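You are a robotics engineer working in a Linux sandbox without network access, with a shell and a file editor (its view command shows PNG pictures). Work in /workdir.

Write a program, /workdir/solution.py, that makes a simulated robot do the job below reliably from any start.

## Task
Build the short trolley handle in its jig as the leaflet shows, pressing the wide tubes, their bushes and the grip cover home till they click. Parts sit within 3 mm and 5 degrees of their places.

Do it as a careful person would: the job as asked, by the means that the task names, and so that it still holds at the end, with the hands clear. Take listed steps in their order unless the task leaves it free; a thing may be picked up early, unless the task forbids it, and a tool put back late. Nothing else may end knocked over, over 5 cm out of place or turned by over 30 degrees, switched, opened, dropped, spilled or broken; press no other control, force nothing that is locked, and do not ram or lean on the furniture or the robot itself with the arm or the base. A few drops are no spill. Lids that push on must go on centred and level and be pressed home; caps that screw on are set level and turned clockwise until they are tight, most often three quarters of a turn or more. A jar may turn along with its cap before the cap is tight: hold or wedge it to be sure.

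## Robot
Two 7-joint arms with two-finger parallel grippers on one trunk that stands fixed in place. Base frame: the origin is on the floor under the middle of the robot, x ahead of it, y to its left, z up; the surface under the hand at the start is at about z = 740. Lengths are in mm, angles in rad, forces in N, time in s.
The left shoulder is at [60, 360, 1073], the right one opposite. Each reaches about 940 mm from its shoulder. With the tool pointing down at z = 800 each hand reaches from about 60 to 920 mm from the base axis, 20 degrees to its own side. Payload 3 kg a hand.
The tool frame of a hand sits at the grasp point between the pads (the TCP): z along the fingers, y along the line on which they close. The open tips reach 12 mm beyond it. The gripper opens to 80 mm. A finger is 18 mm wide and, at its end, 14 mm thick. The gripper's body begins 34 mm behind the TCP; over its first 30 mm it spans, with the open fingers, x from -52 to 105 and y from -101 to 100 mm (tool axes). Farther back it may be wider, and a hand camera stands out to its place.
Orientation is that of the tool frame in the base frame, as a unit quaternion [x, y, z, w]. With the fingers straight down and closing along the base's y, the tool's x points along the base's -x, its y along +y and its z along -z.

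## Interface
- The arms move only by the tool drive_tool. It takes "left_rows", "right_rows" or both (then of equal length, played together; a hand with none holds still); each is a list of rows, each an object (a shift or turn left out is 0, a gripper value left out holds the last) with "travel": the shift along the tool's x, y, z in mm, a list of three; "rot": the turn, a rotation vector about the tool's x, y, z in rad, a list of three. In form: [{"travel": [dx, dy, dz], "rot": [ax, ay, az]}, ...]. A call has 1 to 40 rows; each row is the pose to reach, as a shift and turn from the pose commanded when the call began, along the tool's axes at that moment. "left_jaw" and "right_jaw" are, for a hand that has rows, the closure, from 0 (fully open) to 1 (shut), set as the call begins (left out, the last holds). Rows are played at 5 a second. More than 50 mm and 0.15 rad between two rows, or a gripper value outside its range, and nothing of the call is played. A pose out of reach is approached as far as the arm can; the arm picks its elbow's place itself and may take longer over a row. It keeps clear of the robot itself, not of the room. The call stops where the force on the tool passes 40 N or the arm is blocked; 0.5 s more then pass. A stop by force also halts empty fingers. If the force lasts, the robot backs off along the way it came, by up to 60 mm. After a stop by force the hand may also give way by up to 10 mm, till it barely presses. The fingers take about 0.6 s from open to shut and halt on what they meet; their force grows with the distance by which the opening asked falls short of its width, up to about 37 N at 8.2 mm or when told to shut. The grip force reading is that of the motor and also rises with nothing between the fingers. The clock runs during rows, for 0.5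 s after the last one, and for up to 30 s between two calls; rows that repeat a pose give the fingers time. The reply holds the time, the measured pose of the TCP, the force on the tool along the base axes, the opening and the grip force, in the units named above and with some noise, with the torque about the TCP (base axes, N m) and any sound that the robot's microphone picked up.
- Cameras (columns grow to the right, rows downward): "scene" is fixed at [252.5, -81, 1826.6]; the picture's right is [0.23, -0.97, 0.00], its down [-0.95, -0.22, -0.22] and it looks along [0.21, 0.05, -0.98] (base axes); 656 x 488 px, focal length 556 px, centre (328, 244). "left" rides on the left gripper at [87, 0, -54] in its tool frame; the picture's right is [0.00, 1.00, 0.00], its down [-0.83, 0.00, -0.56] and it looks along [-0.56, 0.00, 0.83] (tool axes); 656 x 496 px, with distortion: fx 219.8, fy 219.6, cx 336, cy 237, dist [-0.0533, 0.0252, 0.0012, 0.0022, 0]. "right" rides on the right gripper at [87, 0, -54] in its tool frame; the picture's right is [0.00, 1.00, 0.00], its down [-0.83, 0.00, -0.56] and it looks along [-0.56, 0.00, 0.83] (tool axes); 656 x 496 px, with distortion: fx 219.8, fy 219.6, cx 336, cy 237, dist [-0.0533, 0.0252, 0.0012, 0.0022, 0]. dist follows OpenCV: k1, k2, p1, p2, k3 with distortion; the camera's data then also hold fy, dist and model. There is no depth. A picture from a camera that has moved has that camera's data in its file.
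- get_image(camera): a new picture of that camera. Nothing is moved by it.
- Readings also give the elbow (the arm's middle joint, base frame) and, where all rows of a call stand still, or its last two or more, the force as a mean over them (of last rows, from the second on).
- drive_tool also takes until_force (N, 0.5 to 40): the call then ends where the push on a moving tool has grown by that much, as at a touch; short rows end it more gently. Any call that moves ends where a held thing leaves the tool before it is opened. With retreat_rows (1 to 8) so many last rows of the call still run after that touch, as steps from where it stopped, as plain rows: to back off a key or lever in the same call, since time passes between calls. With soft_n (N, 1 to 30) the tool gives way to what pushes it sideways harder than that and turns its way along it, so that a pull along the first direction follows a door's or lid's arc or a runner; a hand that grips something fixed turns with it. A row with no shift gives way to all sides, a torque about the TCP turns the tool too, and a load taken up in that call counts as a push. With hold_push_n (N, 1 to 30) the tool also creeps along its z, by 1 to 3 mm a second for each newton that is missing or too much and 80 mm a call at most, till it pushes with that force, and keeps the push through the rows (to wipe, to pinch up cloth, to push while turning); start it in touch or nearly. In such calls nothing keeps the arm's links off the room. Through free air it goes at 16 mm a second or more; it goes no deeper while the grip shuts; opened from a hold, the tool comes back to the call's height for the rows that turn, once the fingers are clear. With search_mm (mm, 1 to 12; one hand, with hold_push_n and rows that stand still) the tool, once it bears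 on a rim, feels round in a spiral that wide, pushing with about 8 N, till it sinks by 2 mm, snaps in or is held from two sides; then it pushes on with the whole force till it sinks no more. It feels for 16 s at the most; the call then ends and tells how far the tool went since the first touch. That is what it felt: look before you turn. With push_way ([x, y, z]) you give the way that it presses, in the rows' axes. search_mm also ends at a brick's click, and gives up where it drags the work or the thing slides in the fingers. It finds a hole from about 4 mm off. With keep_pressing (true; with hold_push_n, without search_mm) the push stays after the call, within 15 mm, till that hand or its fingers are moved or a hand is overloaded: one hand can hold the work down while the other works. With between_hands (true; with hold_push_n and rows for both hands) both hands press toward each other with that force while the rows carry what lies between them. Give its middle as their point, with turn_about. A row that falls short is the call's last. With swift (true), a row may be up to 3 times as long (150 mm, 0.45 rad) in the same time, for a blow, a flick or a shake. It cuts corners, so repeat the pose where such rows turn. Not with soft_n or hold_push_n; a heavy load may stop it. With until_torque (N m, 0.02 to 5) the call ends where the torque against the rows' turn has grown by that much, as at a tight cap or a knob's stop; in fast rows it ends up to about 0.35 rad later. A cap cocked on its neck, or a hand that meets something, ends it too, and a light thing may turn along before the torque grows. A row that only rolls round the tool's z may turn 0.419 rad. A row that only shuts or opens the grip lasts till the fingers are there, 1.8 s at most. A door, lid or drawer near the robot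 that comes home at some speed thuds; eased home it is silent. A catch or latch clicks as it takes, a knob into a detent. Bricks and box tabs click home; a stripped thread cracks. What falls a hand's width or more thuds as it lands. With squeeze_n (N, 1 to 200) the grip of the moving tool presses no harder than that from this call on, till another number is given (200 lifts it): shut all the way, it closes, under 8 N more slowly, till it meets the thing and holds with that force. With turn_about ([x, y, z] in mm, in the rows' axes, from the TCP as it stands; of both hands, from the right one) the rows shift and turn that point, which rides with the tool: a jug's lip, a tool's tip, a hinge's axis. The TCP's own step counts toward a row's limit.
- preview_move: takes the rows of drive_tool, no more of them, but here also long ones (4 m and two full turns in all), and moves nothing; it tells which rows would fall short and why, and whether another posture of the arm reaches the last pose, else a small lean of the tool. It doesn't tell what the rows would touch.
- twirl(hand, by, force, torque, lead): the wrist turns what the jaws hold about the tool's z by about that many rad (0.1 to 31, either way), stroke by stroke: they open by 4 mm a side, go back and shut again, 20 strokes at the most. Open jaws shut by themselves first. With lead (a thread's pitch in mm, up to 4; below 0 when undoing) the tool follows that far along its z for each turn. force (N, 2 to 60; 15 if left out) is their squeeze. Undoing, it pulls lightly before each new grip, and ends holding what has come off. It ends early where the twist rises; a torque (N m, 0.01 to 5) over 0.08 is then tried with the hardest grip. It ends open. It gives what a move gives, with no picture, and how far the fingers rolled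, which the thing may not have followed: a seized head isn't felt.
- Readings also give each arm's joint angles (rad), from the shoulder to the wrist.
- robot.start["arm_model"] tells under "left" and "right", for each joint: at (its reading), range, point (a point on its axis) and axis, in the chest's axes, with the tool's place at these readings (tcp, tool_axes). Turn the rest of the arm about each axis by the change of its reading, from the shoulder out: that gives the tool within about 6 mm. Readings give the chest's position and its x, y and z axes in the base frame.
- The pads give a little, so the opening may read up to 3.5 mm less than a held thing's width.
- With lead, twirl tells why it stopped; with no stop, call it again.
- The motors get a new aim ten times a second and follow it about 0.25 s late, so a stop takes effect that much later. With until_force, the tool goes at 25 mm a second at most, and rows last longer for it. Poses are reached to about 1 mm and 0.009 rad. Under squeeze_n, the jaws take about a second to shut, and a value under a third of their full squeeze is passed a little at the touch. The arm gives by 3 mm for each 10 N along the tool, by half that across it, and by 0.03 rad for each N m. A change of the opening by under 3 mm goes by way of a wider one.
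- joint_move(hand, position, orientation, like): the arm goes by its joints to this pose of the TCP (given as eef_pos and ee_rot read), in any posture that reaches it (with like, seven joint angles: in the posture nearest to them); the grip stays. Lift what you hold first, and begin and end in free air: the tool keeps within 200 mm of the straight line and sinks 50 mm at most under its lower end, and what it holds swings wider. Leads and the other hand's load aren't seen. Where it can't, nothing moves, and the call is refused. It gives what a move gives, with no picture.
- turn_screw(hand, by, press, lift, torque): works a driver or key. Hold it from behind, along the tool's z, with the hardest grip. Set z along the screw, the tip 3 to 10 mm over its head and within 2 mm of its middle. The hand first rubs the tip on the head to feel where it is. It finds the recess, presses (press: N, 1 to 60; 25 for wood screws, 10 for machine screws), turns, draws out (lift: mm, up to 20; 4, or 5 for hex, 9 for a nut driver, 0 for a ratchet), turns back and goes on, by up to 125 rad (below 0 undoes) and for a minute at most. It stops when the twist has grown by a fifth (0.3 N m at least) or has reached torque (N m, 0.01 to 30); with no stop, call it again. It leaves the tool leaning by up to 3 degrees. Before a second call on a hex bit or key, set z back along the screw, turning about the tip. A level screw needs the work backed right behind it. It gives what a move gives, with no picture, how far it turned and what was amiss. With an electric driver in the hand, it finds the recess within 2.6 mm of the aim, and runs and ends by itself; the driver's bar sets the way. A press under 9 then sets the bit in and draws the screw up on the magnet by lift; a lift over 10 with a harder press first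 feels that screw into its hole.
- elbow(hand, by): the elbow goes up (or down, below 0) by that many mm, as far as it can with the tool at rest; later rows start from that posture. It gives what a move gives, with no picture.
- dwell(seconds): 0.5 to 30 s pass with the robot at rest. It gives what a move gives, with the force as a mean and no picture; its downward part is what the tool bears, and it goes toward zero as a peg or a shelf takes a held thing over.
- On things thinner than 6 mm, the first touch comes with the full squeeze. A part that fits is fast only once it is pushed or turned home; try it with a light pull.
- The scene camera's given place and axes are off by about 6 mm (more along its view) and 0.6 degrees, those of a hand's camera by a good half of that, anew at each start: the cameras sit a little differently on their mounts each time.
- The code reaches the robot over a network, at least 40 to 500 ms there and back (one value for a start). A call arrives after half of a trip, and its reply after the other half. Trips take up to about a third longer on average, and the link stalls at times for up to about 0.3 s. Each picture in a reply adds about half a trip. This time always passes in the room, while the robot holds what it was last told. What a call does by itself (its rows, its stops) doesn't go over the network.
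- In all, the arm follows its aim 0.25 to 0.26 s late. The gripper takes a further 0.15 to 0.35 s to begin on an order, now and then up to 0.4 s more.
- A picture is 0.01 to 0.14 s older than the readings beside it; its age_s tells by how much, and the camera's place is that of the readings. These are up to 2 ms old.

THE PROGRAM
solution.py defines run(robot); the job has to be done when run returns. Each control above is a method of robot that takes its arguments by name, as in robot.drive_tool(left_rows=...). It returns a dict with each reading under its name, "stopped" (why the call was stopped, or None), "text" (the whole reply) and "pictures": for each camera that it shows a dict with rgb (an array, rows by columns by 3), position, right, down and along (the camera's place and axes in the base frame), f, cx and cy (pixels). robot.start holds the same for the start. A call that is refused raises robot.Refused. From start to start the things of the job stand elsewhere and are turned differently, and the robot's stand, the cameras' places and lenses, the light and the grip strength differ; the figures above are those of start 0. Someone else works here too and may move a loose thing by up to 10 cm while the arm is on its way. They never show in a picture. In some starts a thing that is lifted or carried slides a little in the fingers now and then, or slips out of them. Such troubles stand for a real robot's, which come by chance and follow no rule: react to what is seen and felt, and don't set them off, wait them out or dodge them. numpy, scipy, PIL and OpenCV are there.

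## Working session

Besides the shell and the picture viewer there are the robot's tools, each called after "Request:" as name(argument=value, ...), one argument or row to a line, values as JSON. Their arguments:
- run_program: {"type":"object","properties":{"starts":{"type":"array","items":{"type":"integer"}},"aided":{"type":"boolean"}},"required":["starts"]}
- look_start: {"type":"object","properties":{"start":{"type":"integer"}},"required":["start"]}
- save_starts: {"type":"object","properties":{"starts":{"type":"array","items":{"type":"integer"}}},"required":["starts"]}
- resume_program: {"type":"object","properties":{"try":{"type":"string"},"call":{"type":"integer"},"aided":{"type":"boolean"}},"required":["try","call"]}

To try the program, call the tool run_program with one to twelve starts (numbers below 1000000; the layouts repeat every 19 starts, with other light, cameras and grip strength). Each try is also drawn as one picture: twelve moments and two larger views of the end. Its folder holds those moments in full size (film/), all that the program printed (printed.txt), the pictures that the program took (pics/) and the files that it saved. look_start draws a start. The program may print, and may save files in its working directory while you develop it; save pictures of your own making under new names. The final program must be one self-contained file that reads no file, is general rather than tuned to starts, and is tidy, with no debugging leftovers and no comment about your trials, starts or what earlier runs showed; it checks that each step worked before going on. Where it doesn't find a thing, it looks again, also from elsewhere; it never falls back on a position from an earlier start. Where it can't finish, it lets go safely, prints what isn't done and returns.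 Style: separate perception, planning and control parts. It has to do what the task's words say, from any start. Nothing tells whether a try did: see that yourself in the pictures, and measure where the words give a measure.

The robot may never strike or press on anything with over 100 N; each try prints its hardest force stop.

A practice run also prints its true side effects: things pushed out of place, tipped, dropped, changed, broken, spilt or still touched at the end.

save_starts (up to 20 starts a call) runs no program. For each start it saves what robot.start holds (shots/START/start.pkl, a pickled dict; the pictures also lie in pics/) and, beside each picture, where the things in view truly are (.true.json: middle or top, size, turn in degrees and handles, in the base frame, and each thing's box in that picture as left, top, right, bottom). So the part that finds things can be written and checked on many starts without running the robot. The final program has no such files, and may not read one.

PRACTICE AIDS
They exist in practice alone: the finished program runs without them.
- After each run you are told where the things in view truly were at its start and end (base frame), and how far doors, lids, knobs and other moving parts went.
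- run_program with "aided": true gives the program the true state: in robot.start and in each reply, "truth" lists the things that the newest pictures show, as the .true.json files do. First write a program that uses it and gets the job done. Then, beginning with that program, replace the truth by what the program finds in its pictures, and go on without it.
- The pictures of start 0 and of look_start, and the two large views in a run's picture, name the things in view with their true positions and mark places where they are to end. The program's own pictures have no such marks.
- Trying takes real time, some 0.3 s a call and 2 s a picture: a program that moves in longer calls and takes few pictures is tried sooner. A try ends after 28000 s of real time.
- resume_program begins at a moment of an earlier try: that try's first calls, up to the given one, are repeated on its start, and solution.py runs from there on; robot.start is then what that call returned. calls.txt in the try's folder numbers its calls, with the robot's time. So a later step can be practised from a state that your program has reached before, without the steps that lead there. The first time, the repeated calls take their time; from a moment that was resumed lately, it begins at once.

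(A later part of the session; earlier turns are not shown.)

```bash
cd /workdir && cat src/35_find.py
```

```text
# ======================================================================
# Perception: finding things
# ======================================================================

def alike(colour):
    """The colours that can be taken for this one."""
    own = np.array(COLOURS[colour])
    return [name for name, other in COLOURS.items() if colour == "coil"
            or np.all(np.minimum(own, other)[:, 1] + COLOUR_BLUR / 2 > np.maximum(own, other)[:, 0])]


def plausibility(thing):
    """Its merit, with a little more for lying level and the right way up."""
    return thing.merit + 0.04 * thing.level + 0.04 * thing.upright


def oddness(thing, others):
    """How much speaks against a pose: cutting into other things, or resting on nothing."""
    skin = thing.shape.skin(3)
    skin = carry(thing.pose, skin[thing.shape.holds(skin, 0.5) >= 0])
    cuts, gaps = [np.mean(skin[:, 2] < TABLE - 2)], [skin[:, 2].min() - TABLE]
    for other in others:
        if length(other.centre - thing.centre) < other.shape.radius + thing.shape.radius:
            cuts.append(np.mean(other.shape.holds(carry(inverse(other.pose), skin), -1) >= 0) + thing.overlaps(other))
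            if not thing.level:
                gaps.append(cKDTree(other.skin(4)).query(skin[::3], distance_upper_bound=30)[0].min())
    return min(8 * max(cuts), 0.25 + max(cuts)) + np.clip((min(gaps) - 3) / 40, 0, 0.4)


def tried(guess, views, others, reaches):
    """The guess fitted to the views, its merit lessened by what speaks against its pose."""
    fit = refit(guess, views, others, reaches=reaches)
    fit.merit -= oddness(fit, others) if fit.shape in PARTS else 0
    return fit


def variants(thing, any_pose):
    """The thing, and the thing turned in each way in which it would fill about the same space."""
    shape, found = thing.shape, [thing]
    lengthwise = np.eye(3)[shape.size.argmax()]
    heading = [np.arctan2(*(T[:3, :3] @ lengthwise)[1::-1]) for T in (thing.pose, *shape.rests)]
    options = [Thing(shape, shift(*thing.centre[:2], TABLE) @ turn(Z * (heading[0] - own + yaw)) @ rest)
               for rest, own in zip(shape.rests, heading[1:]) for yaw in np.arange(0, 360, 30) * DEG]
    if any_pose:
        turns = [*map(pose, Rotation.create_group("O").as_matrix()),
                 *(turn(axis * angle) for axis in (X, Y, Z) for angle in np.arange(30, 360, 30) * DEG)]
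        options += [Thing(shape, thing.pose @ about(shape.centre, T), False) for T in turns]
    for new in options:
        stray = np.abs(carry(inverse(thing.pose) @ new.pose, shape.corners) - shape.centre) - shape.size / 2
        if stray.max() < 14 and all(old.level != new.level or shape.turn_between(old.pose, new.pose) > 15 * DEG
                                    for old in found):
            found.append(new)
    return found


def polish(thing, views, others, any_pose):
    """The best fit among the thing's variants."""
    rough = sorted((tried(guess, views[:3], others, (4, 2.5)) for guess in variants(thing, any_pose)), key=plausibility)
    fine = [tried(guess, views, others, (2.5, 2, 1.5)) for guess in rough[-4:]]
    log('    polish', *sorted(fine, key=plausibility)[::-1][:3])  # DEV
    return max(fine, key=plausibility)


class Finder:
    """Searches a patch of the table, seen in several views, for things that aren't known yet."""

    CELL = 3.0

    def __init__(self, views, middle, reach):
        self.views, self.low = views, np.array([*np.subtract(middle[:2], reach), TABLE + self.CELL / 2])
        self.count = tuple(int(2 * half / self.CELL) + 1 for half in reach)
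        self.places = (self.low[:2] + self.CELL * lattice(*map(np.arange, self.count))).reshape(*self.count, 2)
        self.allowed = np.ones(self.count, bool)
        self.random = np.random.default_rng(0)
        self.weights = []
        for view in views:
            rays = view.rays(lattice(*map(np.arange, view.size[::-1]))[:, ::-1]) @ view.camera[:3, :3].T
            nearness = np.maximum(-rays[:, 2] / length(rays), 0) * 350 / (view.camera[2, 3] - TABLE)
            weight = np.minimum(nearness, 1.3).reshape(view.size[::-1]) ** 2 * ~view.cover(view.screens([]))
            self.weights.append(weight.astype(np.float32))

    def volume(self, images, height):
        """The mean of the views' images for each cell up to that height, indexed by x, y, z."""
        sums = np.zeros((int(height / self.CELL) + 1, *self.count, 2), np.float32)
        for view, weight, image in zip(self.views, self.weights, images):
            pair = np.dstack([weight * image, weight])
            into = view.lens @ (inverse(view.camera) @ shift(*self.low))[:3] * [*[self.CELL] * 3, 1]
            for k, layer in enumerate(sums):
                layer += cv2.warpPerspective(pair, np.c_[into[:, 1], into[:, 0], into[:, 3] + k * into[:, 2]],
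                                             self.count[::-1], flags=cv2.INTER_NEAREST | cv2.WARP_INVERSE_MAP)
        return np.moveaxis(sums[..., 0] / (sums[..., 1] + 0.4), 0, 2)

    def evidence(self, colour, known, height):
        """The volume of a colour's evidence, less what the known things account for."""
        images = [np.minimum(view.evidence(colour), ~view.cover(view.screens(known), alike(colour)))
                  for view in self.views]
        return self.volume(images, height)

    def values(self, volume, points):
        cells = np.rint((points - self.low) / self.CELL).astype(int)
        return volume[tuple(np.moveaxis(np.clip(cells, 0, np.array(volume.shape) - 1), -1, 0))]

    def scores(self, shape, volumes, poses):
        """How well the shape fills the evidence at each pose."""
        filled, lowest = [], []
        for colour, volume in volumes.items():
            points = carry(poses, shape.matter[colour])
            filled.append(self.values(volume, points))
            lowest.append(points[..., 2].min(1))
        halo = carry(poses, shape.halo)
        spill = np.maximum(self.values(volumes[shape.colour], halo), 0) * (halo[..., 2] > TABLE)
        sunk = np.maximum(TABLE - 1 - np.min(lowest, 0), 0)
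        return np.hstack(filled).mean(1) - 0.6 * spill.mean(1) - 0.05 * sunk

    def seeds(self, volume, count, rejected):
        """Centres of the most promising cells, some way apart and away from the rejected guesses."""
        smooth = ndimage.uniform_filter(volume, 2, mode="nearest")
        untried = np.all([self.allowed, *(length(self.places - guess.centre[:2]) > 55 for guess in rejected)], 0)
        cells = np.argwhere((smooth > 0.15) & untried[..., None])
        cells = cells[np.argsort(-smooth[tuple(cells.T)])]
        first = np.unique(cells[:, :2] // 4, axis=0, return_index=True)[1]
        return self.low + self.CELL * cells[np.sort(first)[:count]]

    def climb(self, shape, volumes, poses, freedom, keep):
        """Improves the best poses by random steps. Gives the best ones that lie apart, with their scores."""
        scores = np.concatenate([self.scores(shape, volumes, some)
                                 for some in np.array_split(poses, len(poses) // 2000 + 1)])
        for count, size in ((120, 8), (120, 6), (80, 4), (60, 3), (50, 2), (40, 1.5), (40, 1)):
            poses = poses[np.argsort(-scores)]
            squares = np.unique(carry(poses, [shape.centre])[:, 0, :2] // 60, axis=0, return_inverse=True)[1].ravel()
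            rivals = np.cumsum(squares[:, None] == np.arange(squares.max() + 1), 0)[np.arange(len(poses)), squares]
            poses = poses[rivals <= count // 6][:count]
            steps = self.random.normal(size=(len(poses), 16, 6)) * freedom * size
            steps[:, 0] = 0
            steps, tried = steps.reshape(-1, 6), np.repeat(poses, 16, 0)
            centres = carry(tried, [shape.centre])[:, 0] + steps[:, :3]
            tried[:, :3, :3] = Rotation.from_rotvec(steps[:, 3:] / shape.radius).as_matrix() @ tried[:, :3, :3]
            tried[:, :3, 3] = centres - tried[:, :3, :3] @ shape.centre
            scores = self.scores(shape, volumes, tried).reshape(-1, 16)
            poses, scores = tried[scores.argmax(1) + 16 * np.arange(len(poses))], scores.max(1)
        chosen, centres = [], carry(poses, [shape.centre])[:, 0]
        for k in np.argsort(-scores):
            if all(length(centres[k] - centres[j]) > 0.4 * shape.radius + 6 for j in chosen):
                chosen.append(k)
        return [(scores[k], poses[k]) for k in chosen[:keep]]

    def guesses(self, shape, known, level, rejected=()):
        """Likely poses of the shape, as things: at rest on the table, or else in any pose."""
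        height = max(carry(T, np.vstack([shape.halo, *shape.matter.values()]))[:, 2].max() for T in shape.rests)
        if not level:
            height = max(t.skin(50)[:, 2].max() for t in known if t.shape is not LEAFLET_ROOM) - TABLE + 60
        volumes = {colour: self.evidence(colour, known, height) for colour in shape.matter if colour != "metal"}
        seeds = self.seeds(volumes[shape.colour], 500 if level else 60, rejected)
        if not len(seeds):
            return []
        if level:
            yaws = np.linspace(0, 2 * np.pi, 2 * int(min(shape.radius, 100) / 8) + 5, endpoint=False)
            families = [np.array([shift(z=TABLE) @ turn(Z * yaw) @ T for yaw in yaws]) for T in shape.rests]
        else:
            families = [np.array([pose(R, -R @ shape.centre) for R in Rotation.random(120, self.random).as_matrix()])
                        for _ in range(3)]
        freedom, found = np.array([1, 1, 0, 0, 0, 1]) if level else np.full(6, 0.8), []
        for family in families:
            poses = np.tile(family, (len(seeds), 1, 1))
            poses[:, :3, 3] += np.repeat(seeds * (freedom[:3] > 0), len(family), 0)
            found += self.climb(shape, volumes, poses, freedom, 3)
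        found.sort(key=lambda guess: -guess[0])
        return [Thing(shape, T, level, score) for score, T in found[:6] if score > 0.4 * found[0][0] > 0.02]

    def find(self, shape, known, any_pose=False, rejected=(), hints=()):
        """The likeliest thing of this shape, fitted to the pictures; one without merit if there is none."""
        best = max([Thing(shape, np.eye(4)),
                    *(tried(hint, best_views(hint, self.views, known, 4), known, (4, 2.5, 1.5)) for hint in hints
                      if all(length(hint.centre - other.centre) > 15 for other in rejected))], key=plausibility)
        for level in (True, False)[:1 + any_pose]:
            seen = list(rejected)
            for enough in (SURE, LIKELY, DOUBTFUL):
                if best.merit > enough:
                    break
                found = [tried(guess, best_views(guess, self.views, known, 4), known, (5, 2.5))
                         for guess in self.guesses(shape, known, level, seen)]
                seen += found
                for guess in sorted(found, key=plausibility, reverse=True)[:3]:
                    if guess.merit > best.merit - 0.15 and length(guess.centre - best.centre) > 12:
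                        if shape in PARTS:
                            guess = polish(guess, best_views(guess, self.views, known, 5), known, not level)
                        if all(length(guess.centre - other.centre) > 15 for other in rejected):
                            best = max(best, guess, key=plausibility)
        log('    ?', best)  # DEV
        return best

    def table_outline(self):
        """The corners of the largest stretch of bare table in the patch."""
        bare = self.volume([view.shares["table"] / np.float32(255) for view in self.views], 0)[..., 0] > 0.25
        labels, _ = ndimage.label(ndimage.binary_opening(bare, iterations=4))
        largest = labels == np.bincount(labels.ravel())[1:].argmax() + 1
        return cv2.convexHull(self.places[largest].astype(np.float32))[:, 0]

    def clutter(self, known):
        """The top points of whatever stands on the table besides the known things."""
        images = [np.minimum(1 - view.shares["table"] / np.float32(127.5), ~view.cover(view.screens(known)))
                  for view in self.views]
        layers = np.cumprod(self.volume(images, 130) > 0.55, 2).sum(2)
        layers = ndimage.grey_opening(layers, 3)
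        return np.c_[self.places[layers > 1], TABLE + self.CELL * layers[layers > 1]]


def calibrate(hands, views, marks, things, reaches):
    """Fits the places of the cameras on the hands, and those of the marks on the table, to the views."""
    def mount(hand, x):
        return hand.mount @ twist(x[6 * hands.index(hand):])

    def placed(mark, x):
        dx, dy, yaw = x[6 * len(hands):].reshape(-1, 3)[marks.index(mark)]
        return about(mark.centre, twist([dx, dy, 0, 0, 0, yaw])) @ mark.pose

    sights = [(view, mark.shape, lambda x, v=view, mark=mark: inverse(v.tool @ mount(v.hand, x)) @ placed(mark, x),
               view.screens([thing for thing in things if thing is not mark]))
              for view in views for mark in marks if length(view.camera[:3, 3] - mark.centre) < 450]
    x = fit_edges(sights, [4, 4, 8, 0.008, 0.008, 0.008] * len(hands) + [8, 8, 0.05] * len(marks), reaches)
    for mark in marks:
        mark.pose = placed(mark, x)
    for hand in hands:
        hand.mount = mount(hand, x)


class World:
    """What is known of the table and the things on it."""

    def __init__(self):
        self.jig, self.fixtures = None, []
        self.loose, self.built = [], []
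        self.frame = None                   # of the handle, which has some play in the jig
        self.clutter = np.zeros((0, 3))
        self.sides = np.array([[0.0, 0.0, -1e4]])
        self.clues = []                     # places from which parts have gone
        self.hints = []                     # poses in which a part that has gone may well turn up
        self.doubts = []                    # guesses that did not look right from near by

    def things(self, *but):
        return [thing for thing in (*self.fixtures, *self.built, *self.loose) if thing not in but]

    def parts(self, shape):
        return [part for part in self.loose if part.shape is shape]

    def inland(self, places):
        """How far the places lie from the table's edge."""
        return -(places[..., :2] @ self.sides[:, :2].T + self.sides[:, 2]).max(-1)

    def missing(self, shape):
        return sum(step.shape is shape for step in STEPS) - sum(thing.shape is shape for thing in self.things())

    def lacks(self, step):
        """Whether the step is still to do while a part of its kind is missing."""
        return step in STEPS[len(self.built):] and self.missing(step.shape) > 0

    @property
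    def incomplete(self):
        return any(map(self.missing, PARTS))

    @property
    def floor(self):
        """The height up to which there may be things that aren't known."""
        return TABLE + (260 if self.frame is None else 110 if self.incomplete else 0)

    def seated(self, step):
        return Thing(step.shape, self.frame @ step.seat, False)

    def in_seat(self, part, step, height):
        """Whether the part stands in the step's seat, at most so high over it."""
        seated = self.seated(step)
        offset = part.centre - seated.centre
        return (part.shape is step.shape and length(offset[:2]) < 2.5 and offset[2] < height
                and part.shape.turn_between(part.pose, seated.pose) < 5 * DEG)

    def candidates(self, step):
        """The loose parts to choose from for the step; one that lies over the seat has to go first."""
        seat = cKDTree(self.seated(step).skin(5)[:, :2])
        parts = self.parts(step.shape)
        return [part for part in parts if seat.query(part.skin(5)[:, :2])[0].min() < 6] or parts

    def supposing(self, done, loose):
        """The world as it would be with so many steps done and these loose parts."""
        other = copy.copy(self)
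        other.built, other.loose = [*map(self.seated, STEPS[:done])], loose
        return other

    def find_jig(self, views):
        found = Finder(views, *WORK_AREA).guesses(JIG, [], True)
        if found and found[0].merit > 0.2:
            self.jig = found[0]
            self.fixtures.append(self.jig)

    def finder(self, views, *patch):
        """A finder that looks for parts on the table and within the arms' reach."""
        finder = Finder(views, *patch)
        finder.allowed = (self.inland(finder.places) > 0) & (length(np.abs(finder.places) - SHOULDER) < 960)
        return finder

    def take_stock(self, views):
        """Finds the table's edges, the leaflet, the stands, and the parts that are plain to see."""
        finder = Finder(views, *WORK_AREA)
        self.sides = ConvexHull(finder.table_outline()).equations
        self.fixtures += [Thing(LEAFLET_ROOM, guess.pose, False)
                          for guess in finder.guesses(LEAFLET, self.things(), True)[:1] if guess.merit > LIKELY]
        for shape in (TUBE_STAND, SPRING_STAND):
            found = finder.find(shape, self.things())
            if found.merit > DOUBTFUL:
                self.fixtures.append(self.fill_stand(found, views) if shape is TUBE_STAND else found)
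        near = self.finder(views, *WORK_AREA)
        for shape in PARTS:
            while self.missing(shape) and (found := near.find(shape, self.things())).merit > LIKELY and found.upright:
                self.add(found)
        clutter = finder.clutter(self.things())
        self.clutter, self.frame = clutter[self.inland(clutter) > 5], self.jig.pose

    def fill_stand(self, stand, views):
        """Settles which way round the tube stand is, and adds the parts that stand in it."""
        views, ways = best_views(stand, views, self.things(), 6), []
        for half_turn in TUBE_STAND.symmetries:
            parts = [Thing(shape, stand.pose @ half_turn @ slot, False) for shape, slot in STAND_SLOTS]
            way = refit(Thing(TUBE_STAND, stand.pose @ half_turn), views, self.things() + parts)
            parts = [refit(part, views, [way, *(other for other in parts if other is not part)],
                           [3, 3, 0, 0.05, 0.05, 0.03], reaches=(5, 2.5, 1.5)) for part in parts]
            ways.append([way, *parts])
        stand, *parts = max(ways, key=lambda way: sum(thing.merit for thing in way))
        log('stand', stand, *parts)  # DEV
        self.loose += [part for part in parts if part.merit > DOUBTFUL]
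        return stand

    def review(self, guess, views):
        """Settles how a guessed part lies, and keeps it if the views bear it out."""
        part = polish(guess, views, self.things(), any_pose=True)
        log('review', guess, '->', part)  # DEV
        if part.merit > LIKELY:
            self.add(part)
        else:
            self.doubts.append(part)

    def give_benefit(self, shape):
        """Takes the best of the doubtful guesses for a part that is nowhere else."""
        guesses = [thing for thing in self.doubts if thing.shape is shape and thing.merit > DOUBTFUL]
        if guesses:
            self.add(max(guesses, key=plausibility))

    def add(self, thing):
        """Notes a part that has been found; one that has slid home by itself counts as built."""
        log('found', thing)  # DEV
        step = STEPS[min(len(self.built), len(STEPS) - 1)]
        home = self.frame is not None and self.in_seat(thing, step, 2.5)
        (self.built if home and not step.clicks else self.loose).append(self.seated(step) if home else thing)
        gaps, _ = cKDTree(thing.skin(5)[:, :2]).query(self.clutter[:, :2])
        self.clutter = self.clutter[gaps > 15]

    def lose(self, thing, place):
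        log('lose', thing, place)  # DEV
        self.loose = [other for other in self.loose if other is not thing]
        self.clues.append(place)
        self.hints.append(thing)

    def suspect(self, finder, shape):
        """The likeliest guess for a missing part that has not been looked into yet."""
        doubts, hints = ([thing for thing in some if thing.shape is shape] for some in (self.doubts, self.hints))
        slots = [Thing(shape, stand.pose @ slot, False) for stand in self.fixtures if stand.shape is TUBE_STAND
                 for kind, slot in STAND_SLOTS if kind is shape]
        return finder.find(shape, self.things(), True, doubts, hints[-6:] + slots)

    def recheck(self, views, place):
        """Fits anew the loose parts near a place where something has happened, and drops those that have gone."""
        for part in [part for part in self.loose if length((part.centre - place)[:2]) < 200]:
            showing = best_views(part, views, self.things(part), 3)
            fit = refit(part, showing, self.things(part), [6, 6, 0, 0, 0, 0.2], reaches=(5, 2.5, 1.5))
            if fit.merit > LIKELY and length(fit.centre - part.centre) > 1.5:
                part.pose = fit.pose
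            elif len(showing) == 3 and fit.merit < min(DOUBTFUL, part.merit / 2):
                self.lose(part, part.centre)

    def update(self, part, views):
        """Fits a loose part to new views. False if the last of them doesn't show it near its place."""
        others = self.things(part)
        best = refit(part, views, others, None if part.level else [3, 3, 0.5, 0.05, 0.05, 0.05])
        last = likeness(best, views[-1:], others)
        log('update', best, 'moved', best.centre - part.centre, 'last', last, DEBUG['like'])  # DEV
        part.pose, part.merit = best.pose, best.merit
        if min(last, best.merit) < DOUBTFUL and part in self.loose:
            self.lose(part, part.centre)
        return part in self.loose

    def audit(self, view, held):
        """Drops the loose parts in whose place the view shows bare table."""
        for thing in self.loose:
            if length(view.camera[:3, 3] - thing.centre) < 25 * min(thing.shape.size) + 100:
                seen = matter_seen(thing, view, view.screens(self.things(thing) + held))
                if len(seen) > 60 and seen.mean() < -0.6:
                    self.lose(thing, thing.centre)

    def rise_of(self, part, views):
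        """How high over its seat the views show the part; None if they don't show it there."""
        rises = 0, 3, 6, 9, 13, 17, 22, 28
        merits = [refit(Thing(part.shape, shift(z=rise) @ part.pose), views, self.things(part),
                        [1, 1, 0, 0.008, 0.008, 0.02], reaches=(3, 2, 1.5)).merit - 0.08 * bool(rise) for rise in rises]
        log('confirm', np.array(merits))  # DEV
        return rises[np.argmax(merits)] if max(merits) > 0.23 else None

    def measure_handle(self, views):
        """Fits the place of the parts in the jig, as one piece."""
        seats = [inverse(self.frame) @ part.pose for part in self.built]
        sights = [(view, part.shape, lambda x, into=inverse(view.camera) @ self.frame, seat=seat: into @ twist(x) @ seat,
                   view.screens(self.things(part)))
                  for view in views for part, seat in zip(self.built, seats) if not part.shape.round]
        self.frame = self.frame @ twist(fit_edges(sights, [1, 1, 0, 0, 0, 0.01], (2.5, 1.5)))
        for part, seat in zip(self.built, seats):
            part.pose = self.frame @ seat
        log('frame', self.frame)  # DEV


def measure_grasp(hand, views):
    """The tool's pose in the frame of the held part, whose weight may have slid or turned it between the pads."""
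    held, closing = hand.held()[0], hand.tool[:3, 1]
    down = closing[2] * closing - Z + 0.1 * hand.tool[:3, 2]
    down /= length(down)
    frame = pose(np.transpose([np.cross(closing, down), closing, down]))
    pads = carry(hand.tool, 3 * Z)

    def fitted(slide, angle):
        guess = Thing(held.shape, shift(*slide * down) @ about(pads, turn(closing * angle)) @ held.pose, False)
        free = angle != 0 or len(views) > 1
        fit = refit(guess, views, [], [0.5 * free, 0.3, 2, 0, 0.05 * free, 0], frame, reaches=(5, 3, 2, 1.5))
        fit.merit += np.mean([definition(fit, view, shift(*2 * down)) for view in views]) - 0.25 * bool(angle)
        _, across, lifted = (held.centre - fit.centre) @ frame[:3, :3]
        fit.pose = shift(*closing * across + down * max(lifted, 0) * (not free)) @ fit.pose
        return fit

    angles = np.unique(np.sign(hand.overhang) * np.array([0, 5, 13, 25]) * DEG)
    best = max((fitted(slide, angle) for slide in range(0, LONGEST_SLIDE + 1, 4) for angle in angles),
               key=lambda fit: fit.merit - 0.004 * length(fit.centre - held.centre))
    d = untwist(inverse(hand.tool) @ best.pose @ hand.grasp)  # DEV
    log('grasp', best.merit, 'SLID' * int(length(d[:3]) > 1.5 or abs(d[4]) > DEG), np.r_[d[[0, 2]], d[4] / DEG].round(1))  # DEV
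    return inverse(best.pose) @ hand.tool
```

```bash
cd /workdir && cat src/60_control.py src/70_task.py
```

```text
# ======================================================================
# Control: one hand
# ======================================================================

class Trouble(Exception):
    """A step did not go as planned."""


class OutOfReach(Trouble):
    """The arm could not get to a pose."""


class Hand:
    """Drives one arm in the base frame and keeps its readings."""

    def __init__(self, robot, side):
        self.robot, self.side, self.arm = robot, side, Arm(robot.start, side)
        self.other = None
        self.load, self.grasp, self.width = None, None, 0.0     # the held shape, the tool's pose in its frame
        self.rough = False                                      # whether the grasp is known only roughly
        self.overhang = 0                                       # the way in which its weight turns it about y
        self.drops = []                                         # places at which a load has left the fingers
        self.failures = []                                      # tool poses that led to trouble
        self.balks = 0                                          # how often the load has failed to go into its seat
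        self.clicks = 0
        self.read(robot.start)
        self.aim = self.tool                                    # the pose last commanded, as far as known
        self.mount = inverse(self.tool) @ camera_pose(robot.start["pictures"][side])
        self.given_mount = self.mount  # DEV
        self.home = aimed((680, 600 * self.arm.outward, 1130), 0)

    def read(self, reply):
        own = {key[len(self.side) + 1:]: value for key, value in reply.items() if key.startswith(self.side)}
        self.tool = pose(Rotation.from_quat(own["ee_rot"]).as_matrix(), own["eef_pos"])
        self.force = np.array(own.get("mean force", own["ft_force"]))
        self.opening, self.joints = own["grip_width"], np.array(own["joint angles"])
        if self.load and self.opening < 0.4 * self.width:
            self.drops.append(self.held()[0].centre)
            self.load = None

    def held(self):
        """The part in the fingers, if any, as a list."""
        return [Thing(self.load, self.tool @ inverse(self.grasp), False)] if self.load else []

    def drive(self, poses, opening=None, **guards):
        """Plays the poses as one call. True if a touch ended it."""
        steps = [untwist(inverse(self.aim) @ T) for T in poses]
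        options = {f"{self.side}_rows": [{"travel": s[:3].tolist(), "rot": s[3:].tolist()} for s in steps], **guards}
        if opening is not None:
            options[f"{self.side}_jaw"] = float(np.clip(1 - opening / FULL_OPENING, 0, 1))
        reply = self.robot.drive_tool(**options)
        stop, lost = self.take_reply(reply)
        short = any("out of reach" in key for key in reply) and length(self.tool[:3, 3] - poses[-1][:3, 3]) > 4
        self.aim = poses[-1]
        if stop or short or "soft_n" in options:
            same = angle_between(self.aim, self.tool) < 0.7 * DEG
            self.aim = pose((self.aim if same else self.tool)[:3, :3], self.tool[:3, 3])
        elif length(self.force) < 3.5:
            self.trust_reading(min(AIM_FILTER + length(steps[-1][:3]) / 300, 0.85))
        trace(self, poses, options, reply)  # DEV
        if lost:
            raise Trouble("the part slipped out of the fingers")
        if "left the tool" in stop:
            nearest = np.argmin([length(untwist(inverse(self.aim) @ T) * np.repeat([1, 100], 3)) for T in poses])
            return self.follow([*self.arm.line(self.aim, poses[nearest], 20), *poses[nearest:]], **guards)
        if stop and not ("until_force" in guards and "force" in stop):
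            raise Trouble(stop)
        if short and not stop:
            raise OutOfReach("a pose was out of reach")
        return bool(stop)

    def take_reply(self, reply):
        """Takes both hands' readings. Gives why the call was stopped, and whether a part was lost in it."""
        loads = self.load, self.other.load
        self.read(reply)
        self.other.read(reply)
        self.clicks += any(sound in str(reply.get("heard")) for sound in ("snap", "click"))
        return reply["stopped"] or "", loads != (self.load, self.other.load)

    def swing(self, goal):
        """Goes by the joints, through free air, to the goal in the arm's usual posture."""
        try:
            reply = self.robot.joint_move(hand=self.side, position=goal[:3, 3].tolist(),
                                          orientation=Rotation.from_matrix(goal[:3, :3]).as_quat().tolist(),
                                          like=self.arm.postures([goal])[0][0].tolist())
        except self.robot.Refused as refusal:
            raise OutOfReach(str(refusal)) from None
        stop, lost = self.take_reply(reply)
        self.aim = self.tool if stop else goal
        trace(self, [goal], {'swing': 1}, reply)  # DEV
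        if stop or lost:
            raise Trouble(stop or "the part slipped out of the fingers")

    @property
    def twisted(self):
        """Whether the arm has strayed far from its usual posture."""
        return np.abs(self.joints - self.arm.postures([self.tool])[0][0]).max() > 0.9

    def trust_reading(self, share):
        self.aim = self.aim @ twist(np.repeat([share, AIM_FILTER / 2], 3) * untwist(inverse(self.aim) @ self.tool))

    def follow(self, poses, **options):
        """Plays any number of poses. True if a touch ended the move."""
        poses = list(poses)
        while poses:
            count = next((k for k, T in enumerate(poses[:40]) if angle_between(self.aim, T) > 2.2), 40)
            if self.drive(poses[:count], **options):
                return True
            poses = poses[count:]
        return False

    def move(self, goal, stride=40.0, **options):
        return self.follow([*self.arm.line(self.aim, goal, stride), goal], **options)

    def travel(self, corners, **options):
        """Goes along straight lines through the corners, and comes to rest at each."""
        stride = 30 if self.load else 42
        self.follow([row for start, corner in zip([self.aim, *corners], corners)
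                     for row in (*self.arm.line(start, corner, stride), corner)], **options)

    def settle(self, goal, tolerance):
        """Corrects the pose till it is so near the goal, along each of the tool's axes."""
        for _ in range(4):
            if np.all(np.abs((inverse(goal) @ self.tool)[:3, 3]) < tolerance):
                break
            self.drive([goal, goal])

    def grip(self, part, plan):
        """Shuts the fingers, which stand at about the plan's grasp. True if they hold something of its width."""
        miss = untwist(inverse(part.pose @ plan.grasp) @ self.tool) * [1, 0, 1, 0, 1, 0]
        self.drive([self.aim], opening=0)
        if self.opening > 3 if plan.rough else abs(self.opening - plan.width + 0.8) < 2.2:
            self.load, self.grasp, self.width = part.shape, plan.grasp @ twist(miss), self.opening + 0.5
            self.rough, self.balks = plan.rough, 0
            lever = np.cross(carry(part.pose, part.shape.balance) - self.tool[:3, 3], -Z) @ self.tool[:3, 1]
            self.overhang = np.sign(lever) * (abs(lever) > 15)
        return self.load is not None

    def release(self, opening):
        self.load = None
        self.drive([self.aim], opening=opening)

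    def look(self):
        return View(self.robot.get_image(camera=self.side)["pictures"][self.side], self)


# ======================================================================
# Control: the job
# ======================================================================

PROBES = [0.6 * k ** 0.5 * np.array([np.cos(2.4 * k), np.sin(2.4 * k)]) for k in range(18)]


class Builder:
    """Builds the handle, one checked move after the other."""

    def __init__(self, robot):
        self.world = World()
        self.hands = left, right = [Hand(robot, side) for side in ("left", "right")]
        left.other, right.other = right, left
        self.wander = 60 * X        # by how much a renewed scan is shifted

    # ---- moving about and looking ----

    def terrain(self):
        return Terrain(self.world, floor=self.world.floor)

    def park(self, hand):
        """Takes the hand out of the way, and the arm back into its usual posture."""
        if length(hand.tool[:3, 3] - hand.home[:3, 3]) > 60:
            with suppress(OutOfReach):
                hand.travel(route(hand, self.terrain(), hand.home))
        if hand.twisted or length(hand.tool[:3, 3] - hand.home[:3, 3]) > 60:
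            with suppress(OutOfReach):
                hand.move(at_height(hand.aim, hand.home[2, 3]))
            hand.swing(hand.home)

    def go(self, hand, goal):
        """Takes the hand to the goal, or as near above it as is clear."""
        self.park(hand.other)
        try:
            hand.travel(route(hand, self.terrain(), goal))
        except OutOfReach:
            hand.failures.append(goal)
            self.park(hand)
            raise

    def nearer_hand(self, place):
        return min(self.hands, key=lambda hand: length(hand.arm.shoulder - place) + 0.2 * length(hand.tool[:3, 3] - place))

    def look(self, hand):
        view = hand.look()
        self.world.audit(view, hand.held() + hand.other.held())
        return view

    def look_round(self, hand, target, distance, count, taken=()):
        views = []
        if hand.twisted:
            self.park(hand)
        for tool in outlooks(hand, self.terrain(), target, distance, count, taken):
            with suppress(OutOfReach):
                self.go(hand, tool)
                views.append(self.look(hand))
        return views

    def scan(self, hand, shift_by=(0, 0, 0)):
        """Views of this hand's side of the table."""
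        middle = self.world.jig.centre + shift_by
        return [view for ahead, aside, count in ((0, 0, 4), (200, 80, 2), (70, 330, 3))
                for view in self.look_round(hand, middle + [ahead, aside * hand.arm.outward, 0], 350, count)]

    def survey(self):
        """Finds the jig, calibrates the cameras on it, and takes stock of the table."""
        world, views = self.world, []
        for aside, hand in itertools.product((100, 350), self.hands):
            if not world.jig:
                self.go(hand, aimed((600, aside * hand.arm.outward, 1030), -20 * DEG * hand.arm.outward, -10 * DEG))
                views.append(hand.look())
                world.find_jig(views)
        if not world.jig:
            raise Trouble("the jig is not to be seen")
        log('jig', world.jig)  # DEV
        views += [view for hand in self.hands for view in self.scan(hand)]
        world.jig.pose = refit(world.jig, views, [], [15, 15, 0, 0, 0, 0.1], reaches=(14, 10, 7)).pose
        for reaches in ((24, 16, 10, 6), (12, 9, 5, 2.5, 1.5)):
            calibrate(self.hands, views, [world.jig], [], reaches)
        log('cal', world.jig, *[untwist(inverse(h.given_mount) @ h.mount) * [1, 1, 1, 57.3, 57.3, 57.3] for h in self.hands])  # DEV
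        world.take_stock(views)
        views += [view for hand in self.hands[::-1] for view in self.look_round(hand, world.jig.centre, 160, 4)]
        marks = [thing for thing in world.things() if thing.level and not thing.shape.round]
        calibrate(self.hands, views, marks, world.things(), reaches=(4, 2.5, 1.5, 1.5))
        log('cal', world.jig, *[untwist(inverse(h.given_mount) @ h.mount) * [1, 1, 1, 57.3, 57.3, 57.3] for h in self.hands])  # DEV
        world.frame = world.jig.pose
        log('MOUNTS', [h.mount.round(6).tolist() for h in self.hands])  # DEV
        if world.incomplete:
            self.hunt(world.finder(views, *WORK_AREA))

    def hunt(self, finder):
        """Takes a near look at whatever, in the finder's views, may be a missing part."""
        world = self.world
        for shape, _ in itertools.product(PARTS, range(3)):
            if world.missing(shape):
                guess = world.suspect(finder, shape)
                if guess.merit > 0.2:
                    world.review(guess, self.look_round(self.nearer_hand(guess.centre), guess.centre, 170, 4))

    def search(self, step):
        """Looks for the missing parts: round the places from which they went, and for the step's own everywhere."""
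        world, seat = self.world, self.world.seated(step).centre
        for hand in self.hands:
            world.clues, hand.drops = world.clues + hand.drops, []
        while world.clues:
            place = np.array([*world.clues[-1][:2], TABLE])
            world.clues = [clue for clue in world.clues if length((clue - place)[:2]) > 30]
            if world.incomplete:
                views = self.look_round(self.nearer_hand(place), place, 280, 4)
                world.recheck(views, place)
                self.hunt(world.finder(views, place, (220, 220)))
            if world.lacks(step) and not step.clicks and length((place - seat)[:2]) < 60:
                self.inspect(self.nearer_hand(seat), step, [])
        if world.lacks(step) and not world.parts(step.shape):
            self.wander = carry(turn(Z * 2.4), self.wander)
            self.hunt(world.finder([view for hand in self.hands for view in self.scan(hand, self.wander)], *WORK_AREA))
        if world.lacks(step) and not world.parts(step.shape):
            world.give_benefit(step.shape)
        world.doubts = []

    def inspect(self, hand, step, views):
        """Looks for the step's part in its seat, and notes what is there. True if it is home."""
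        world, part = self.world, self.world.seated(step)
        world.built.append(part)
        try:
            for count in (2, 5):
                views += self.look_round(hand, part.centre, 170, count - len(views), [view.tool for view in views])
                if (rise := world.rise_of(part, views)) == 0:
                    break
        finally:
            world.built.pop()
        if rise == 0:
            world.built.append(part)
            world.measure_handle(views)
        elif rise and rise < step.entry - 3:
            world.loose.append(Thing(part.shape, shift(z=rise) @ part.pose, False))
        return rise == 0

    # ---- handling parts ----

    def approach(self, plan):
        """Takes the fingers to the part, with ever nearer looks at it."""
        hand, part, expected = plan.hand, plan.thing, plan.thing.pose
        views = self.look_round(hand, part.centre, 190, 2 - part.level, [shift(z=40) @ part.pose @ plan.grasp])
        if views and not self.world.update(part, views):
            raise Trouble("the part is not where it was")
        hand.release(plan.opening)
        near = at_height(part.pose @ plan.grasp, part.skin(20)[:, 2].max() + 24)
        self.go(hand, near)
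        if hand.move(near, 10, until_force=6):
            raise Trouble("the hand met something on its way down")
        if not self.world.update(part, [*views, self.look(hand)]):
            raise Trouble("the part is not where it was")
        goal = part.pose @ plan.grasp
        if length((goal - expected @ plan.grasp)[:3, 3]) > 4 or angle_between(part.pose, expected) > 6 * DEG:
            raise Trouble("the part lies otherwise than it seemed")
        hand.failures.append(goal)
        hand.move(at_height(goal, near[2, 3] - 6))
        if hand.move(goal, 4, until_force=5):
            raise Trouble("the fingers met something")
        hand.settle(goal, (1.5, 0.5, 1))

    def shove(self, plan):
        hand, stroke = plan.hand, (plan.goal - plan.thing.pose)[:3, 3]
        self.approach(plan)
        self.world.lose(plan.thing, plan.thing.centre + stroke)
        if hand.move(shift(*stroke) @ hand.aim, 4, until_force=6):
            hand.move(shift(*-3 * stroke / length(stroke)) @ hand.aim)

    def pick(self, plan):
        hand, part = plan.hand, plan.thing
        self.approach(plan)
        self.world.loose.remove(part)
        self.world.hints += [part, Thing(part.shape, plan.goal, False)]
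        if not hand.grip(part, plan):
            self.let_go(hand, plan.opening, part.centre)
            raise Trouble("the fingers did not get the part")
        hand.look(); log('GRIP', part.shape.name, hand.side, hand.grasp.round(5).tolist())  # DEV
        hand.failures.pop()

    def lift(self, plan):
        hand = plan.hand
        if hand.move(shift(z=24) @ hand.aim, 6, until_force=15):
            hand.failures.append(hand.tool)
            self.let_go(hand, plan.opening, plan.thing.centre)
            raise Trouble("the part is caught")

    def let_go(self, hand, opening, place):
        hand.release(opening)
        self.world.clues.append(place)

    def bring(self, plan):
        """Carries the part to above its goal and looks how it sits in the fingers."""
        hand = plan.hand
        self.go(hand, plan.goal @ hand.grasp)
        if not hand.rough:
            hand.grasp = measure_grasp(hand, [self.look(hand)])
        if length((hand.grasp - plan.grasp)[:3, 3]) > 3 or angle_between(hand.grasp, plan.grasp) > 4 * DEG:
            raise Trouble("the part has slid in the fingers")

    def set_down(self, plan):
        hand = plan.hand
        goal, doubt = plan.goal @ hand.grasp, 12 if hand.rough else 5
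        if not hand.move(shift(z=doubt) @ goal, 5, until_force=3):
            hand.move(shift(z=-doubt) @ goal, 1.5, until_force=3)
        if hand.tool[2, 3] > goal[2, 3] + doubt:
            hand.failures.append(goal)
            raise Trouble("the place on the table is not free")
        self.let_go(hand, hand.width + SLACKS[-1], hand.held()[0].centre)

    def hand_over(self, plan):
        """One hand holds the part out, and the other takes it."""
        giver, taker, relay = plan.hand, plan.relay.hand, plan.relay
        for hand in self.hands:
            self.park(hand)
        taker.release(relay.opening)
        giver.failures.append(plan.goal @ giver.grasp)
        try:
            giver.swing(plan.goal @ giver.grasp)
            views = [giver.look()]
            giver.grasp = measure_grasp(giver, views)
            taker.swing(plan.goal @ relay.grasp @ shift(z=-STAND_OFF))
            taker.move(giver.held()[0].pose @ relay.grasp @ shift(z=-50), 10, until_force=4)
            giver.grasp = measure_grasp(giver, [*views, taker.look()])
            part = giver.held()[0]
            if taker.move(part.pose @ relay.grasp @ shift(z=-35), 5, until_force=4) or taker.move(
                    part.pose @ relay.grasp, 3, until_force=4):
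                raise Trouble("the hands met")
            taker.settle(part.pose @ relay.grasp, (1, 0.4, 1))
            if not taker.grip(part, relay):
                taker.release(relay.opening)
                raise Trouble("the other hand did not get the part")
            giver.release(giver.width + SLACKS[-1])
            giver.failures.pop()
        finally:
            for hand in sorted(self.hands, key=lambda hand: bool(hand.load)):
                if length(giver.tool[:3, 3] - taker.tool[:3, 3]) < 200:
                    with suppress(OutOfReach):
                        hand.move(hand.aim @ shift(z=-STAND_OFF), 10)
                hand.swing(hand.home)

    def insert(self, plan):
        """Feels the part into its seat, presses it home and lets go. False if a click that was due did not come."""
        hand, step, seated = plan.hand, plan.step, self.world.seated(plan.step)
        end, clicks = carry(plan.goal, step.shape.centre)[2] - seated.centre[2], hand.clicks
        home, rim = shift(z=-end) @ plan.goal @ hand.grasp, step.entry

        def height():
            return hand.held()[0].centre[2] - seated.centre[2]

        def down():
            return height() < end + np.clip(step.entry / 3, 2.5, 4) + 2 * (hand.clicks > clicks)

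        def lower(force):
            levels = [height()]
            while levels[-1] > end - 1.5:
                levels.append(levels[-1] - (4 if end + 8 < levels[-1] < step.entry - 4 else 1.5))
            hand.follow([shift(z=level - height()) @ hand.aim for level in levels], until_force=force, soft_n=2)

        hand.balks += 1
        if height() > rim and hand.move(shift(z=rim + 7) @ home, 5, until_force=4):
            if height() > rim + LONGEST_SLIDE:
                raise Trouble("the part met something above its seat")
            rim = height()
        for offset in PROBES:
            if height() > rim and not hand.move(shift(*offset, rim + 4) @ home, 3, until_force=4):
                hand.settle(shift(*offset, rim + 4) @ home, 0.8)
            lower(3)
            rim = max(rim, height())
            for force in (6, 10):
                if not down() and height() < rim - 1:
                    lower(force)
            log('probe', offset[:2], 'height', height() - end, 'at', (hand.tool - home)[:2, 3], 'clicks', hand.clicks - clicks)  # DEV
            if down() or height() < min(LONGEST_SLIDE, step.entry - LONGEST_SLIDE):
                break
            hand.move(shift(z=rim + 4 - height()) @ hand.aim, 6)
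        else:
            hand.failures.append(plan.goal @ hand.grasp)
            raise Trouble("the part does not go in")
        for force in (step.press, 2 * step.press) if step.press else ():
            hand.move(shift(z=-0.7 * force) @ hand.aim, 1.2, until_force=force)
            if hand.clicks > clicks or not step.clicks:
                break
        log('pressed', height() - end, 'clicks', hand.clicks - clicks)  # DEV
        hand.release(hand.width + SLACKS[-1])
        return hand.clicks > clicks or not step.clicks

    def confirm(self, plan):
        """Backs away from the part that has been let go, and looks whether it is home."""
        hand, world = plan.hand, self.world
        world.clues.append(world.seated(plan.step).centre)
        terrain = Terrain(world.supposing(len(world.built) + 1, world.loose))
        hand.move(clear_over(hand, terrain, shift(z=40) @ hand.aim))
        if not self.inspect(hand, plan.step, [self.look(hand)]):
            raise Trouble("the part does not sit in its place")
        world.clues.pop()

    # ---- the steps ----

    def next_plan(self, step):
        world, hands = self.world, self.hands
        for hand in hands:
            for part in hand.held():
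                if hand.balks > 2:
                    world.clues.append(part.centre)
                fit = part.shape is step.shape and not hand.rough and hand.balks <= 2
                return fit and plan_part(world, hands, part, hand) or plan_aside(world, hands, part, hand)
        rescues = (plan_rescue(world, hands, part) for part in world.loose if part.shape is not step.shape)
        return next(filter(None, rescues), None) or min(
            (plan_part(world, hands, part) for part in world.candidates(step)), key=cost_of, default=None)

    def advance(self, step):
        """Makes one move toward the end of the step."""
        world, done = self.world, len(self.world.built)
        if not any(hand.load for hand in self.hands):
            self.search(step)
        if len(world.built) > done:
            return
        snapshot(self)  # DEV
        plan = self.next_plan(step)
        if not plan:
            for part in world.parts(step.shape):
                world.lose(part, part.centre)
            raise Trouble("the part is not to be found, or not to be got at")
        log('PLAN', plan.hand.side, plan.thing, 'cost', plan.cost, 'w', plan.width, plan.opening, plan.thing.pose @ plan.grasp, '->', 'seat' if plan.step else 'relay' if plan.relay else 'rough' if plan.rough else 'shove' if plan.shove else 'aside', plan.goal @ plan.grasp, plan.relay and plan.goal @ plan.relay.grasp)  # DEV
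        if plan.shove:
            return self.shove(plan)
        in_seat = plan.step and world.in_seat(plan.thing, step, step.entry - 3)
        if not plan.hand.load:
            self.pick(plan)
            if not in_seat:
                self.lift(plan)
        if plan.relay:
            return self.hand_over(plan)
        if not in_seat:
            self.bring(plan)
        if not plan.step:
            return self.set_down(plan)
        if self.insert(plan) or in_seat:
            return self.confirm(plan)
        world.loose.append(world.seated(step))
        raise Trouble("no click was heard")

    def build(self):
        self.survey()
        for done, step in enumerate(STEPS):
            for _ in range(ATTEMPTS):
                try:
                    self.advance(step)
                except Trouble as trouble:
                    print(f"{step.shape.name}: {trouble}")
                if len(self.world.built) > done:
                    break
            else:
                raise Trouble(f"the {step.shape.name} could not be fitted")

    def withdraw(self):
        """Puts down what is still held, and takes the hands away."""
        for hand, _ in itertools.product(self.hands, range(3)):
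            with suppress(Trouble):
                for part in hand.held():
                    if plan := plan_aside(self.world, self.hands, part, hand):
                        self.bring(plan)
                        self.set_down(plan)
                self.park(hand)


def run(robot):
    builder = Builder(robot)
    try:
        builder.build()
    except (Trouble, robot.Refused) as trouble:
        print(f"Giving up: {trouble}")
    builder.withdraw()
    left = [step.shape.name for step in STEPS[len(builder.world.built):]]
    print("Not fitted: " + ", ".join(left) if left else "The handle is built.")
```

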